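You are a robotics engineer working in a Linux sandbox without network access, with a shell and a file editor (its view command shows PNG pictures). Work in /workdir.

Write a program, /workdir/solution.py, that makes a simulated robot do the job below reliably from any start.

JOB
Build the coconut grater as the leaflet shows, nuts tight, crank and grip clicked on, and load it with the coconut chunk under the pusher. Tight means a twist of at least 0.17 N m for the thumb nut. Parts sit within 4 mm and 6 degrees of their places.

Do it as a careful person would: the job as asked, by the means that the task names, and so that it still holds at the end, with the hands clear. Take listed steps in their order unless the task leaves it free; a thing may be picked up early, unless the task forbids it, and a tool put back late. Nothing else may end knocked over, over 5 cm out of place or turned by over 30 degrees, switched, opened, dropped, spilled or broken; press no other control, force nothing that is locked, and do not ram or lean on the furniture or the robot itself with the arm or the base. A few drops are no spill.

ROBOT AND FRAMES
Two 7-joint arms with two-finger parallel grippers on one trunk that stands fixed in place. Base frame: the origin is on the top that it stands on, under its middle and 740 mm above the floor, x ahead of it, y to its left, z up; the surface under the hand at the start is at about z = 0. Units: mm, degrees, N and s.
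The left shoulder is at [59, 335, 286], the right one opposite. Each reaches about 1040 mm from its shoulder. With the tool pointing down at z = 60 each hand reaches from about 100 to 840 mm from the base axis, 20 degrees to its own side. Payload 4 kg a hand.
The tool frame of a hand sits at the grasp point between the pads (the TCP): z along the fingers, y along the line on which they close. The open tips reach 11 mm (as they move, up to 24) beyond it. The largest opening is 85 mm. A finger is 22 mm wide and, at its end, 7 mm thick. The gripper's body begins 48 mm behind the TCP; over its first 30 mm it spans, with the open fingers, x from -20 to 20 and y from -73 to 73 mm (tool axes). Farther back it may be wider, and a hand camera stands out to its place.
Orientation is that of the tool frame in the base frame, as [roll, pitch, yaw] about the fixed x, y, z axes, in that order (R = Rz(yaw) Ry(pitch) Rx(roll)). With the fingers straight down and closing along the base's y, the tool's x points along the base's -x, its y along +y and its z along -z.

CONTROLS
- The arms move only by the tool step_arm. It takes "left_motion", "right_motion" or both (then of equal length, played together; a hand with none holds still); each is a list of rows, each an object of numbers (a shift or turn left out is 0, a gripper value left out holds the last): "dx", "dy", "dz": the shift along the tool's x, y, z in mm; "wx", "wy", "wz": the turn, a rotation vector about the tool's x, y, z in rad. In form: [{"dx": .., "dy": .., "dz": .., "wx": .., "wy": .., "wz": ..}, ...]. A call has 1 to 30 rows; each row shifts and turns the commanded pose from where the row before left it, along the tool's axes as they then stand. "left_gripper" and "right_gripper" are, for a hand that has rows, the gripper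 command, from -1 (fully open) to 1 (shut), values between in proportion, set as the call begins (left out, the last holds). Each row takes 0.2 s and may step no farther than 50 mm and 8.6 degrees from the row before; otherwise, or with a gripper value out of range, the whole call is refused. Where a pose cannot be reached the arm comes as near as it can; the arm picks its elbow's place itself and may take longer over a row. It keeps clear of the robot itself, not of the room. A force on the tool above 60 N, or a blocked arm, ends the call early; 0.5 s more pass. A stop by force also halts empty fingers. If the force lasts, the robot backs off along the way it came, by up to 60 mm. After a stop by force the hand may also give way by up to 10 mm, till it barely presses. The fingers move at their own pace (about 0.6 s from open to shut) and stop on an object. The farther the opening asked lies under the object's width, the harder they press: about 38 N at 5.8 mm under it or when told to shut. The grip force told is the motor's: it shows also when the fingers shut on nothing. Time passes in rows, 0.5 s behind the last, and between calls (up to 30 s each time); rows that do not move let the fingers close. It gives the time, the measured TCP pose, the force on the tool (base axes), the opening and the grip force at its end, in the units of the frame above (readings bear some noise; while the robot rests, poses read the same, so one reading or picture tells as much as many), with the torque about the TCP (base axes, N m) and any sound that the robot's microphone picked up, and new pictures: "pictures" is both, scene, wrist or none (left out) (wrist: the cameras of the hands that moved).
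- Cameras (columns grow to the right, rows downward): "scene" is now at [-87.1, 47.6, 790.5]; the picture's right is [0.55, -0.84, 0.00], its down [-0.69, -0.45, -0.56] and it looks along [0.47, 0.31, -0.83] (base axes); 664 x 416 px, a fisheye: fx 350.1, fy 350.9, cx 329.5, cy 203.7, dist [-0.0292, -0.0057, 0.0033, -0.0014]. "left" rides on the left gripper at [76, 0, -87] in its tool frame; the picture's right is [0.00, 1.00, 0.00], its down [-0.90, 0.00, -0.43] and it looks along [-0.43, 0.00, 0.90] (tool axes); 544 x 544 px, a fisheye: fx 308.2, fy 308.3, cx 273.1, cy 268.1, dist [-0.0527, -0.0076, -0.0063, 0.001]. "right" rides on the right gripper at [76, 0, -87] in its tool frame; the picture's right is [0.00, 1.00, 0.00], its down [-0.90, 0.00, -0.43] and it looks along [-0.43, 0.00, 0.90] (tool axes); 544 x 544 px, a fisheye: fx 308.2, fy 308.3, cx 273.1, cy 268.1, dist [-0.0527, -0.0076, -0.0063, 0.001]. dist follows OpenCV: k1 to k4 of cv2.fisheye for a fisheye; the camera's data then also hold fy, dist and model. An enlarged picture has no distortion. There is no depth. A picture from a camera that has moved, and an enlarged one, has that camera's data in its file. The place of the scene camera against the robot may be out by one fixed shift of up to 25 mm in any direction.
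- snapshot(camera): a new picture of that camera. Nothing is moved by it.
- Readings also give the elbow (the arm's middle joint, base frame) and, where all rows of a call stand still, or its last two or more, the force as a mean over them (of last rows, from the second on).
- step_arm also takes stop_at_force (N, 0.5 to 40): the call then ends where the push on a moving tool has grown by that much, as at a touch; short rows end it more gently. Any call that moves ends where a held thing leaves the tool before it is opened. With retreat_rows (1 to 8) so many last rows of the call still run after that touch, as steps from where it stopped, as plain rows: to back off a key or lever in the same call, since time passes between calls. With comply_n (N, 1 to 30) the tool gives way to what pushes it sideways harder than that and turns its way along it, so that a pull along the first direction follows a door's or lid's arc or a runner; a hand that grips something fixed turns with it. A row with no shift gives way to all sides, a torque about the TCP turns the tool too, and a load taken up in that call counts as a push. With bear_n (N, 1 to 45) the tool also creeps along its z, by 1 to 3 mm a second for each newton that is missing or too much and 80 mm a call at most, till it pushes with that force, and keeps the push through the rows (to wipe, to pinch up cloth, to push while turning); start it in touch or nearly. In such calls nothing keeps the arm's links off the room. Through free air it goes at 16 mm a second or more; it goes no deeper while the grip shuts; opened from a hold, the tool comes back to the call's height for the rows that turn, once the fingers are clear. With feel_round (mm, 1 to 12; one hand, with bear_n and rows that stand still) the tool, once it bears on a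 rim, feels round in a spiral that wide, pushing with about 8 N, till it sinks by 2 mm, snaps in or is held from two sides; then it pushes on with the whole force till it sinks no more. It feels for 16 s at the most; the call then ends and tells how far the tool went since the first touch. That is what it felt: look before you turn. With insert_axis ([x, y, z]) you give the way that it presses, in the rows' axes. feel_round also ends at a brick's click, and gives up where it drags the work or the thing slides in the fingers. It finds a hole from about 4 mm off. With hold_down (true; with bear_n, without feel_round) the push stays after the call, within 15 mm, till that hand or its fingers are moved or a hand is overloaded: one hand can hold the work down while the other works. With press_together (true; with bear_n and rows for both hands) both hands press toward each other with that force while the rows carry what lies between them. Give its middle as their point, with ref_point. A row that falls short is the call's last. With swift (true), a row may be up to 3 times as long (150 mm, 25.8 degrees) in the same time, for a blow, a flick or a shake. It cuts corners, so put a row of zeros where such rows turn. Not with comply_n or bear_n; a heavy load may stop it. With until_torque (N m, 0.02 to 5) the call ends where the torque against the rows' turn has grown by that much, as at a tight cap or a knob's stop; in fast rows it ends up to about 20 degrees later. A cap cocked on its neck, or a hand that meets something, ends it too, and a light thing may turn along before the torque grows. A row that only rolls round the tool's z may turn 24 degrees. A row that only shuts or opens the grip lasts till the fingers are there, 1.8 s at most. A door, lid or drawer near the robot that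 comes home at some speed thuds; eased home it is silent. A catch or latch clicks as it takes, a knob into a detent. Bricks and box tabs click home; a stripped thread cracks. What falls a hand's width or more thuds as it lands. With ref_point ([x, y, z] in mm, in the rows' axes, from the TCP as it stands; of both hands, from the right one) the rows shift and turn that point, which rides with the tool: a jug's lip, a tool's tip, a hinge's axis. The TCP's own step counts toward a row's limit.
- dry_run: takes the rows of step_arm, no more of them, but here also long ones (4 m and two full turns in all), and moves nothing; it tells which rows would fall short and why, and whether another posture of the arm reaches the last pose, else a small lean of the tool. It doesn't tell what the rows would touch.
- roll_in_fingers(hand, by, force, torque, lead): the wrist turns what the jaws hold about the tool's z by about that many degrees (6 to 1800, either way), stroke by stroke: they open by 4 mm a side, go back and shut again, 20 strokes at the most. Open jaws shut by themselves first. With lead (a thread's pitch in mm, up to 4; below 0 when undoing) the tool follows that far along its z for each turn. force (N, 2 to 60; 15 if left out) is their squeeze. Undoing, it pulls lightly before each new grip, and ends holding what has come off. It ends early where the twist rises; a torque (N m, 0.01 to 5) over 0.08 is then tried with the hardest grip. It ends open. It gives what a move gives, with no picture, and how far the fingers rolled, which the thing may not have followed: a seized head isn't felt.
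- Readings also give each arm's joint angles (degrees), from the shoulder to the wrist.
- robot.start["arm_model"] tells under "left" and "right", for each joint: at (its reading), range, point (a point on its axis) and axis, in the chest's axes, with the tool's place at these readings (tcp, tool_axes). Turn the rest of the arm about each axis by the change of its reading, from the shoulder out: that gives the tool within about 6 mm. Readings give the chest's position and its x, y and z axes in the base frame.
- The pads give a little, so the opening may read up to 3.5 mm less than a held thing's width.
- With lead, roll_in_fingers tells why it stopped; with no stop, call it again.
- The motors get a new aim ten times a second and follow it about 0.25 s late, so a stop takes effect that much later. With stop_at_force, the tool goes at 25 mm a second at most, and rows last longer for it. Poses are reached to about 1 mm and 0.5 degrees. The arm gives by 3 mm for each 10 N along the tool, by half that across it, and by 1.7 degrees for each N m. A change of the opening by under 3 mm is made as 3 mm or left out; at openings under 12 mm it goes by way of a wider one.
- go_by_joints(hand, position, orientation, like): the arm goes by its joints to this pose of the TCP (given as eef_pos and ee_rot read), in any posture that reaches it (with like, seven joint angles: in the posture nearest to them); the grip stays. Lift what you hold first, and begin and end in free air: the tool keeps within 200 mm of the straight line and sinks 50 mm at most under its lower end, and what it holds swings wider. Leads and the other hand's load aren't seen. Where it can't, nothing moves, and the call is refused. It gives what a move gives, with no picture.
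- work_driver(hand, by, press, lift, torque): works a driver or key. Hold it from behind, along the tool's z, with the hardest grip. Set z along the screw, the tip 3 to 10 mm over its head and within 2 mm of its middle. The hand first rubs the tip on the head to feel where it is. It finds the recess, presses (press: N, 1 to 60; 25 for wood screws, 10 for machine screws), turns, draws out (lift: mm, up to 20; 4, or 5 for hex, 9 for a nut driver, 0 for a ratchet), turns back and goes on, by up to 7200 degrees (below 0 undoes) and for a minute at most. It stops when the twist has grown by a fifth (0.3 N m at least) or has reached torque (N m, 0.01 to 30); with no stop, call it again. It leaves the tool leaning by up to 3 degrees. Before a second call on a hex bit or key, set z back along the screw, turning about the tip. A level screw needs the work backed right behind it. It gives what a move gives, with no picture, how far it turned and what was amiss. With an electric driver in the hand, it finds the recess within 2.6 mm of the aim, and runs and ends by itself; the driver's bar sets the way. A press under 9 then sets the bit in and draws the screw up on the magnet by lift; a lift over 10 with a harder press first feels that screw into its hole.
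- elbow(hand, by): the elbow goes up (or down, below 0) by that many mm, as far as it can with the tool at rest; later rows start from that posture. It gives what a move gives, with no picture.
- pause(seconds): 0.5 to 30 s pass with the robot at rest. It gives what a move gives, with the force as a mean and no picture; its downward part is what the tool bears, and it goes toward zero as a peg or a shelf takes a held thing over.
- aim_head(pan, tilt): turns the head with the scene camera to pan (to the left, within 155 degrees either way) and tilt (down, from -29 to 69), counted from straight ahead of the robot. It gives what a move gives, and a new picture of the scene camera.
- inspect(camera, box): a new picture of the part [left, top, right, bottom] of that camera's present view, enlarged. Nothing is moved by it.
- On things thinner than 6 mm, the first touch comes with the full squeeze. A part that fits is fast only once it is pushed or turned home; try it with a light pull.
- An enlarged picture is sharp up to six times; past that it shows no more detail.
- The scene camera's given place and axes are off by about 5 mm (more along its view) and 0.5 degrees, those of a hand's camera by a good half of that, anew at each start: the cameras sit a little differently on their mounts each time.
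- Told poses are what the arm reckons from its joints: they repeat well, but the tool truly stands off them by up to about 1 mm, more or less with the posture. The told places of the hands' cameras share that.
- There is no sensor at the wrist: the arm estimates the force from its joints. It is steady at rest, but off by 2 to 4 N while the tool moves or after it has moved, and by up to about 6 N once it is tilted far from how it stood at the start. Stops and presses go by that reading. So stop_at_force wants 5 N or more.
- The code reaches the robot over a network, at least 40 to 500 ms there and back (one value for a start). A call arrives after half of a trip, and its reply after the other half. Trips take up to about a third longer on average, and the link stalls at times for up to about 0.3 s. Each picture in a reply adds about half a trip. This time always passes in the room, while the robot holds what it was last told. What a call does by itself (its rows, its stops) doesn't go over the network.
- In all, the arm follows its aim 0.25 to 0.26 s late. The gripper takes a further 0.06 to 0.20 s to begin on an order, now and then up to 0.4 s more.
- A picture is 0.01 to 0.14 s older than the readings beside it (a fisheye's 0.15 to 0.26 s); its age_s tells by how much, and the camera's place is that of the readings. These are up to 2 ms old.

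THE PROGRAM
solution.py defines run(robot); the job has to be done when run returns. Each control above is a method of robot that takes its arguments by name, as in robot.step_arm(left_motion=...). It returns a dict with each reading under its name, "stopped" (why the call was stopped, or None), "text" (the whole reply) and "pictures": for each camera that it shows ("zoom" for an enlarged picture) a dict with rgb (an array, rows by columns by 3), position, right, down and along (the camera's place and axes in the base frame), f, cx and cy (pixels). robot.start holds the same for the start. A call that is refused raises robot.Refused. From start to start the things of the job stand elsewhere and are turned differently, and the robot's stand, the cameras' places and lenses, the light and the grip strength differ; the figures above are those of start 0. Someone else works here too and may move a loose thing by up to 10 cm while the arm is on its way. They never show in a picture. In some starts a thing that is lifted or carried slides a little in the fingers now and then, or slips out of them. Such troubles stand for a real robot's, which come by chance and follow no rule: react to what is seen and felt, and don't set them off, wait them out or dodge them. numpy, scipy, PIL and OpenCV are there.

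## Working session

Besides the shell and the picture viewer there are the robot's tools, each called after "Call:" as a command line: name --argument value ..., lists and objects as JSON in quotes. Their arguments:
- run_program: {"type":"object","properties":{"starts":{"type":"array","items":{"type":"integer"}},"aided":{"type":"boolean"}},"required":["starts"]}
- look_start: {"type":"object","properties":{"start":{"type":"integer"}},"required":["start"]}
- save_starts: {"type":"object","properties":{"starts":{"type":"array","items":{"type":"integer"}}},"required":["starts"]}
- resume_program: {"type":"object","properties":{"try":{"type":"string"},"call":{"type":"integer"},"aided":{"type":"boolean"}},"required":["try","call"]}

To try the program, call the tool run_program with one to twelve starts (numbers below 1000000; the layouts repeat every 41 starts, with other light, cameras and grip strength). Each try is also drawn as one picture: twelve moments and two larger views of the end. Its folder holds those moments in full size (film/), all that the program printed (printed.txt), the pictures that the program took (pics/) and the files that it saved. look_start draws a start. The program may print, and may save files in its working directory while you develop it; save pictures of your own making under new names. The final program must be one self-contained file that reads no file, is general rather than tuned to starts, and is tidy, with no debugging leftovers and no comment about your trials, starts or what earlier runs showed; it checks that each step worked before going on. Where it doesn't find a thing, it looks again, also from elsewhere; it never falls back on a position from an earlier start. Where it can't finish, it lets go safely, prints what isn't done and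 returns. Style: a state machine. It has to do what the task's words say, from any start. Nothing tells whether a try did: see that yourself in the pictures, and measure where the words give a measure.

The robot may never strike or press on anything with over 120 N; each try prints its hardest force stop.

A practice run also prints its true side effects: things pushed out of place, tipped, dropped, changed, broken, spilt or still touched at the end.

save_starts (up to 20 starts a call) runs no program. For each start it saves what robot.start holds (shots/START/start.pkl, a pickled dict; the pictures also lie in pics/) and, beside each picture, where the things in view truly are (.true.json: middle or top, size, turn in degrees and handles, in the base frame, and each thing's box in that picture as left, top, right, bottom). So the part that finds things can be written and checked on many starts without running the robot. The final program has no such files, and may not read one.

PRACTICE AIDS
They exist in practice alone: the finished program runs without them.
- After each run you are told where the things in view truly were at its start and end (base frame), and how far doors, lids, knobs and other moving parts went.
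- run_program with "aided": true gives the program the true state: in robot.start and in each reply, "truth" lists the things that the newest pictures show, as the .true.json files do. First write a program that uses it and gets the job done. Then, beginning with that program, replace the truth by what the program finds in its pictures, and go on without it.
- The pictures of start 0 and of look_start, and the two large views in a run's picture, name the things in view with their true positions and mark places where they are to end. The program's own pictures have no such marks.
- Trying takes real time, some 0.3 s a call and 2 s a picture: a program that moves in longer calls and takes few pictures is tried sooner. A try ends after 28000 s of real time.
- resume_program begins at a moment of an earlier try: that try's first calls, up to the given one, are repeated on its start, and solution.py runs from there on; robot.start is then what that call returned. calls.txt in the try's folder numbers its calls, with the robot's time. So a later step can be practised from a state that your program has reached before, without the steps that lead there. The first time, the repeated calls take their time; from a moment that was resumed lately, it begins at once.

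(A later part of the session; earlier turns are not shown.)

```bash
cd /workdir && wc -l src/*.py
```

```text
    94 src/a_geom.py
   151 src/b_shapes.py
   260 src/c_parts.py
   212 src/d_view.py
   152 src/e_room.py
   163 src/f_arm.py
   142 src/g_plan.py
   213 src/h2_survey.py
   184 src/h_scene.py
   307 src/i_choice.py
   134 src/j_body.py
   456 src/k_job.py
  2468 total
```

```bash
cd /workdir && cat src/k_job.py
```

```text
# ----------------------------------------------------------------------------
# The job, as a state machine.
# ----------------------------------------------------------------------------

class State(Enum):
    START = auto()
    SURVEY = auto()
    SEARCH = auto()
    STUDY = auto()
    CHOOSE = auto()
    APPROACH = auto()
    GRASP = auto()
    SHIFT_BASE = auto()
    LIFT = auto()
    CARRY = auto()
    SET_DOWN = auto()
    STEADY = auto()
    ALIGN = auto()
    INSERT = auto()
    SCREW = auto()
    CLICK = auto()
    RELEASE = auto()
    VERIFY = auto()
    RECOVER = auto()
    FINISH = auto()
    DONE = auto()


class Job:
    MOST_MISHAPS = 30
    NUT_TORQUE = 0.24

    def __init__(self, robot):
        self.scene = Scene()
        self.body = Body(robot, self.scene)
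        self.scout = Scout(self.body, self.scene)
        self.link, self.arms = self.body.link, self.body.arms
        self.part = self.plan = self.home = self.base_goal = self.helper = None
        self.plans = []
        self.mishaps = 0

    def run(self, state=State.START):
        while state is not State.DONE:
            try:
                state = getattr(self, state.name.lower())()
            except (Mishap, self.link.robot.Refused) as mishap:
                print(f'{state.name.lower()}: {mishap}')
                self.mishaps += 1
                state = State.DONE if self.mishaps > self.MOST_MISHAPS + 4 else State.RECOVER

    @property
    def arm(self):
        return self.plan.arm

    # ----- What the states share -----

    def sight(self, view, part, guess, spread, laden=False):
        """Looks for a part near a guess, if laden with all that is fitted on it; tells how well it matches."""
        group, kind = (self.scene.group(part), self.scene.appearance(part)) if laden else ([part], part.kind)
        frame = guess if part.fitted and part.host else None
        found, score = locate([self.scene.screened(view, *group)], kind.shape, guess, spread, frame)
        if score > 0.55 * part.kind.par:
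            self.scene.move(part, found)
        return score / part.kind.par

    def sight_seated(self, view, part, slack=0.0):
        """Looks for a fitted part within its play on its seat; the crank may also stand at another angle."""
        spread = (*np.maximum(part.play[:5], slack), 0 if part.kind.turned else max(part.play[5], slack))
        if not part.swings:
            return self.sight(view, part, part.target, spread, True)
        merit = self.sight(view, part, part.target @ turn(Z, heading((inverse(part.target) @ part.pose)[:3, 0])), spread, True)
        return merit if merit > 0.75 else self.sight(view, part, part.target, (*spread[:5], 90), True)

    def sight_hold(self, view):
        """Finds how the part lies in the fingers; tells whether that is still near enough to the grasp meant."""
        part, arm = self.part, self.arm
        if not self.holding():
            raise Mishap(f'the {part.kind.label} has left the fingers')
        part.pose = arm.tool @ part.held
        view = self.scene.screened(view, part)
        pinch = arm.tool @ shift(0, 0, tip_reach(arm.width) - 8)
        found, score = locate([view], part.kind.shape, part.pose, (1.5, 0.7, 1, 1, 2, 1), pinch)
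        if score < 0.85 * part.kind.par:
            slid, better = locate([view], part.kind.shape, part.pose, (6, 0.7, 7, 1, 17, 1), pinch, seeds=6)
            found = slid if better > score + 0.08 else found
        part.pose, part.held = found, inverse(arm.tool) @ found
        arm.load = cover(part.kind.solids, part.held)
        distance, angle = gap(pinch, found @ self.plan.grasp.tool @ inverse(arm.tool) @ pinch)
        return distance < 4.5 and angle < 9

    def holding(self):
        return self.arm.width > max(self.plan.grasp.width - 4, 2) and self.arm.reading('grip_force') > 5

    def let_go(self):
        """Opens the fingers where they are and draws them back."""
        arm, tool = self.arm, self.arm.tool
        arm.follow(paced(arm.aim, tool, 4) + [tool])
        arm.set_jaws(self.plan.grasp.opening)
        self.part.held, arm.load, arm.way_out = None, np.zeros((0, 4)), [tool @ LOOK]
        arm.glide(tool @ shift(0, 0, -30), stride=10)
        arm.glide(tool @ LOOK)
        arm.way_out = []

    def let_go_of_chute(self):
        if self.helper:
            arm, grasp, self.helper = self.helper.arm, self.helper.grasp, None
            tool = self.scene.hood.ideal @ grasp.tool
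            if gap(arm.tool, tool)[0] < 15:
                arm.follow(paced(arm.aim, tool, 4) + [tool])
            arm.set_jaws(grasp.opening)
            arm.back_out()

    def lose(self, part):
        part.lost, self.scout.sightings = True, []

    def fail(self, what):
        self.part.failures.append((self.arm.side, self.plan.grasp))
        raise Mishap(f'the {self.part.kind.label} {what}')

    # ----- Finding the parts -----

    def start(self):
        """Parks the arms, finds how their cameras sit, and from them the table's edges."""
        ys = [arm.tool[1, 3] for arm in self.arms]
        self.scene.furnish(np.linspace(min(-425, ys[1] - 90), max(442, ys[0] + 90), 6), np.full(6, 490.0))
        if not self.body.park_both():
            raise Mishap('the arms find no way to their rests')
        for arm in self.arms:
            if arm.width < OPEN - 2:
                arm.set_jaws(OPEN)
            if not (arm.calibrate() or arm.calibrate()):
                print(f'the {arm.side} camera is used as told')
        self.scene.furnish(*table_edges([self.scout.overview(arm) for arm in self.arms]))
        return State.SURVEY

    def survey(self):
        """Looks over the whole table for the parts, and for how high everything else stands."""
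        overviews = [self.scout.look_over(target, 470, Z) for target in self.scene.lookouts]
        if sum(overview is not None for overview in overviews) < 5:
            raise Mishap('the table cannot be looked over')
        self.scene.heights = heights([overview for overview in overviews if overview], self.scene.area)
        self.scout.assign()
        return State.CHOOSE

    def search(self):
        """Looks for a missing part: where it was last, then all over the table, from above and aslant."""
        scene = self.scene
        part = next(part for part in scene.parts if part.lost)
        slants = [Z, apply(turn(X, 30), Z), apply(turn(X, -30), Z)]
        places, looks = scene.lookouts, []
        if part.pose is not None:
            last = np.append(part.middle[:2], 20)
            places = sorted(places, key=lambda place: np.linalg.norm(place - last))
            looks = [(last, 420, slant) for slant in slants[:2]]
        for k, look in enumerate(looks + [(place, 430, slant) for slant in slants for place in places]):
            if self.scout.assign():
                return State.CHOOSE
            self.scout.look_over(*look, all_rests=part.pose is not None or k >= len(places))
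        return State.CHOOSE if self.scout.assign() else State.FINISH

    def study(self):
        doubtful = [part for part in self.scene.parts if part.doubtful]
        part = min(doubtful, key=lambda p: min(np.linalg.norm(arm.tool[:3, 3] - p.middle) + 200 * arm.resting for arm in self.arms))
        if not self.scout.study(part):
            self.scene.decoys.append(Sighting(part.kind, part.pose))
            part.lost = True
            self.scene.sort_clutter()
        part.doubtful, part.rivals = False, []
        return State.CHOOSE

    # ----- Fetching -----

    def errands(self):
        """The parts that might be fetched next, the most pressing first."""
        scene, due = self.scene, self.scene.due
        if due is scene.parts[1] and not scene.base.checked:
            self.base_goal = better_base(scene, self.arms) if scene.base.moves < 2 else None
            scene.base.checked = True
        if self.base_goal is not None:
            yield from in_the_way(scene, self.base_goal)
            yield scene.base
            self.base_goal = None
        for part in scene.parts:
            if not part.fitted and part is not due and not part.checked and cornered(scene, part, self.arms):
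                yield part
        yield due
        yield from blockers(scene, due, self.arms)

    def choose(self):
        if any(part.doubtful for part in self.scene.parts):
            return State.STUDY
        if any(part.lost for part in self.scene.parts):
            return State.SEARCH
        for part in self.errands() if self.scene.due else ():
            self.plans = Planner(self.scene, part, self.arms).fetch_plans()
            if self.plans:
                self.part = part
                return State.APPROACH
        return State.FINISH

    def approach(self):
        for self.plan in self.plans:
            if self.body.reach(self.arm, self.plan.first):
                return State.GRASP
            self.part.failures.append((self.arm.side, self.plan.grasp))
        raise Mishap(f'there is no way to the {self.part.kind.label}')

    def grasp(self):
        """Closes in on the part in two steps, looking before each, and grips it."""
        part, arm, grasp = self.part, self.arm, self.plan.grasp
        arm.set_jaws(grasp.opening)
        arm.way_out = [arm.tool]
        for slack, least in ((4, 0.66), (1.2, 0.55)):
            if self.sight(arm.look(part.corners()), part, part.pose, on_table(part.kind, part.pose, slack, 1.3 * slack)) < least:
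                self.lose(part)
                self.fail('is not where it was')
            tool = part.pose @ self.plan.turned @ grasp.tool
            if slack > 2:
                arm.glide(tool @ shift(0, 0, -45))
        if arm.feel(tool, 10) and gap(arm.tool, tool)[0] > 2:
            self.lose(part)
            self.fail('or something beside it met the fingers')
        arm.set_jaws(grasp.width - 3 if part.kind.delicate else 0)
        if not self.holding():
            arm.follow([arm.aim] * 2)
        if not self.holding() or arm.width > grasp.width + 4:
            self.lose(part)
            self.fail('is not between the fingers')
        if part is self.scene.base:
            return State.SHIFT_BASE
        arm.way_out = [drawn_out(part, arm.aim)]
        part.pose = part.pose @ self.plan.turned
        part.held = inverse(arm.tool) @ part.pose
        arm.load = cover(part.kind.solids, part.held)
        return State.LIFT

    def shift_base(self):
        """Slides the base a little, to where there is room for the crank."""
        base, arm = self.part, self.arm
        goal = self.base_goal @ inverse(base.pose) @ arm.aim
        arm.follow(paced(arm.aim, moved(arm.aim, 3 * Z), 2) + paced(moved(arm.aim, 3 * Z), moved(goal, 3 * Z), 4) + [goal] * 2)
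        self.scene.move(base, self.base_goal)
        self.base_goal, base.doubtful = None, True
        base.moves += 1
        self.let_go()
        for part in self.scene.parts:
            part.checked = False
        return State.CHOOSE

    def lift(self):
        top = self.arm.way_out[0]
        self.arm.glide(between(self.arm.aim, top, [0.2])[0], stride=8)
        self.arm.glide(top)
        self.arm.way_out = []
        return State.CARRY

    def carry(self):
        """Takes the part over its seat, or over a free spot if it has to be gripped anew."""
        part, arm, grasp = self.part, self.arm, self.plan.grasp
        firm = self.sight_hold(arm.look(part.corners(arm.tool @ part.held)))
        fitting = grasp.fitting and firm and part.misses < 4 and self.scene.base.known and self.mishaps < self.MOST_MISHAPS
        for plan in Planner(self.scene, part, self.arms).carry_plans(arm, replace(grasp, tool=inverse(part.held), fitting=fitting)):
            if self.body.reach(arm, plan.first):
                self.plan = replace(plan, grasp=grasp)
                return State.SET_DOWN if plan.spot is not None else State.STEADY if plan.helper else State.ALIGN
        raise Mishap(f'there is no way to carry the {part.kind.label}')

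    def set_down(self):
        part, arm = self.part, self.arm
        before = part.held
        self.sight_hold(arm.look(part.corners(arm.tool @ part.held)))
        if gap(before, part.held)[1] > 8:
            return State.CARRY
        spot = self.plan.spot @ self.plan.turned
        tool = spot @ inverse(part.held)
        arm.way_out = [arm.tool]
        arm.glide(moved(tool, 20 * Z))
        arm.feel(moved(tool, -2 * Z), 7, 3.5)
        part.pose, part.checked, part.misses = spot, False, 0
        part.moves += 1
        self.let_go()
        if self.sight(arm.look(part.corners()), part, spot, on_table(part.kind, spot, 6, 10)) < 0.66:
            self.lose(part)
        return State.CHOOSE if self.mishaps < self.MOST_MISHAPS and part.moves < 10 else State.FINISH

    # ----- Fitting -----

    def steady(self):
        """The other hand grips the chute, which squares the grater's head, and bears down on it."""
        plan, base = self.plan.helper, self.scene.base
        arm = plan.arm
        if not self.body.travel(arm, plan.first):
            self.fail('leaves the other hand no way to the chute')
        arm.set_jaws(plan.grasp.opening)
        self.sight_base(arm)
        tool = self.scene.hood.ideal @ plan.grasp.tool
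        self.helper, arm.way_out = plan, [arm.tool]
        arm.glide(tool @ shift(0, 0, -45))
        if arm.feel(tool, 10) and gap(arm.tool, tool)[0] > 4:
            raise Mishap('the fingers met the chute')
        arm.set_jaws(0)
        if abs(arm.width - plan.grasp.width) > 4:
            raise Mishap('the chute is not between the fingers')
        arm.follow([moved(tool, -depth * Z) for depth in (2, 4, 6, 8, 8)])
        return State.ALIGN

    def sight_base(self, arm):
        """Checks that the grater stands where it did, and follows it if it has slid; tells how well it matches."""
        base = self.scene.base
        view = arm.look(base.corners())
        merit = self.sight(view, base, base.pose, base.play)
        if merit < 0.55 and self.sight(view, base, base.pose, (12, 12, 0, 0, 0, 6), True) > 0.55:
            merit = self.sight(view, base, base.pose, base.play)
        return merit

    def align(self):
        """From one picture, finds both the seat and how the part lies in the fingers."""
        part, arm, host = self.part, self.arm, self.part.host
        planned = part.held
        part.pose = arm.tool @ part.held
        merits = [] if self.helper else [self.sight_base(arm)]
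        view = arm.look(np.concatenate([part.corners(), part.corners(part.target), host.corners()]))
        firm = self.sight_hold(view)
        if not firm or gap(planned, part.held)[1] > 5:
            self.let_go_of_chute()
            return State.CARRY
        merits += [self.sight_seated(view, p) for p in host.lineage[1:]]
        merits.append(self.sight(view, host, host.pose, (0.7, 0.7, 0.3, 0.3, 0.3, 0 if host.kind.turned else 0.7)))
        if max(merits) < 0.55:
            self.lose(self.scene.base)
            raise Mishap('the grater is not where it was')
        return State.INSERT

    def insert(self):
        """Feels the part into its seat; after a miss it aims a little to one side."""
        part, arm, way, base = self.part, self.arm, self.part.inward, self.scene.base
        aside = swing(Z, way)[:3, :3] @ level(137.5 * len(part.failures)) * (1.2 if len(part.failures) > 1 else 0)
        self.home = moved(part.target @ self.plan.turned @ inverse(part.held), aside)
        if part.fastening == 'screws':
            self.home = self.home @ part.held @ turn(Z, STROKE) @ inverse(part.held)
        hover, before, end, _ = fit_path(part, self.home)
        arm.way_out = [hover]
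        arm.glide(before)
        arm.way_out = [before, hover]
        if part.host is base:
            stood, part.pose = base.pose, arm.tool @ part.held
            if self.sight_base(arm) < 0.45 or gap(stood, base.pose)[0] > 4:
                raise Mishap('the base has moved')
        self.link.heard = ''
        near, beyond = moved(end, -3 * way), moved(end, (0 if part.fastening == 'drops' else 4) * way)
        arm.follow(paced(before, near, 2.5 if part.fastening == 'screws' else 3.5) + paced(near, beyond, 1.2), stop_at_force=8)
        short = (end - arm.tool)[:3, 3] @ way
        if not self.holding() or short > {'screws': 8, 'clicks': 6}.get(part.fastening, 5):
            part.misses += 1
            self.fail(f'stopped {short:.0f} mm short of its seat')
        if part.fastening == 'rests' and short > 0:
            arm.follow(paced(arm.aim, moved(arm.aim, (short + 0.5) * way), 1.5))
        return {'screws': State.SCREW, 'clicks': State.CLICK}.get(part.fastening, State.RELEASE)

    def screw(self):
        """Runs the nut down in light strokes that slip when it is snug, then tightens it to a measured twist."""
        part, arm, opening = self.part, self.arm, self.plan.grasp.width + 8
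        height = (self.home - arm.tool)[:3, 3] @ part.inward
        square = moved(part.target @ self.plan.turned @ self.plan.grasp.tool, -part.inward * (height - 1.5))

        def at(*shares):
            return [square @ turn(Z, STROKE * share) for share in shares]

        arm.follow(paced(arm.aim, *at(-1), 2) + at(-1, -2 / 3, -1 / 3, 0, 1 / 3, 2 / 3, 1))
        for strokes in (43, 8, 8, 16):
            for _ in range(strokes):
                arm.follow(between(arm.aim, *at(-1), (0, 1 / 3, 2 / 3, 1)), opening)
                arm.follow(at(-1, -1 / 3, 1 / 3, 1), self.plan.grasp.width - 2.5)
            arm.follow(at(1, 1 / 3, -1 / 3, -1, -1), opening)
            reply = self.link.call('roll_in_fingers', hand=arm.side, by=1.7 * STROKE, torque=self.NUT_TORQUE, lead=1)
            arm.aim = arm.tool
            tight = 'rose to the torque' in reply['text']
            if tight:
                break
        arm.glide(*at(0))
        if not tight:
            self.let_go()
            part.pose = moved(part.target, -part.inward * height)
            self.fail('does not get tight')
        return State.RELEASE

    def click(self):
        """Pushes harder step by step until the part snaps on."""
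        arm, way = self.arm, self.part.inward
        start = arm.aim
        for depth in np.arange(2.5, 36, 2.5):
            if 'snap' in self.link.heard or -arm.force @ way > 50 or arm.follow([moved(start, way * depth)] * 3):
                break
        arm.follow(paced(arm.aim, self.home, 4) + [self.home] * 2)
        if 'snap' not in self.link.heard and not arm.feel(moved(self.home, -9 * way), 8, 2):
            self.part.misses += 2
            self.fail('does not click on')
        return State.RELEASE

    def release(self):
        self.part.pose = self.part.target
        self.let_go()
        self.part.fitted = True
        self.let_go_of_chute()
        return State.VERIFY

    def seated(self, view):
        """Tells whether the picture shows the part on its seat."""
        part = self.part
        for p in part.host.lineage[1:]:
            self.sight_seated(view, p)
        return self.sight_seated(view, part, 1.5) > 0.6 and gap(part.pose, part.target)[0] < 3.5

    def verify(self):
        part, arm = self.part, self.arm
        for slant in (None, Z, part.host.pose[:3, :3] @ unit((1, 1, 1.5)), part.host.pose[:3, :3] @ unit((1, -1, 1.5))):
            arm = arm if slant is None else self.body.see(part.middle, 290, [slant])
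            if arm and self.seated(arm.look(np.concatenate([part.corners(), part.host.corners()]))):
                return State.CHOOSE
        part.fitted = False
        self.lose(part)
        self.fail('is not on its seat')

    # ----- Mishaps, and the end -----

    def recover(self):
        """Gets the hands clear, and goes on with what is still held or else with a fresh look."""
        part = self.part
        for arm in self.arms:
            arm.aim = arm.tool
        if self.scene.heights is None:
            return State.START if self.mishaps < 3 else State.FINISH
        if part and part.held is not None and not self.holding():
            part.pose = moved(self.arm.tool @ part.held, -(self.arm.tool[2, 3] - 20) * Z)
            part.held, self.arm.load = None, np.zeros((0, 4))
            self.lose(part)
        if self.plan:
            if part.held is None:
                self.arm.set_jaws(self.plan.grasp.opening)
            if not self.arm.back_out() and part.held is not None:
                self.part.pose = self.arm.tool @ part.held
                self.let_go()
            self.let_go_of_chute()
        if part and part.held is not None:
            return State.CARRY
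        return State.CHOOSE if self.mishaps < self.MOST_MISHAPS else State.FINISH

    def finish(self):
        self.body.park_both()
        left = [part.kind.label for part in self.scene.parts if not part.fitted]
        print('Not done: ' + ', '.join(left) if left else 'The grater is built and loaded.')
        return State.DONE


def run(robot):
    Job(robot).run()
```

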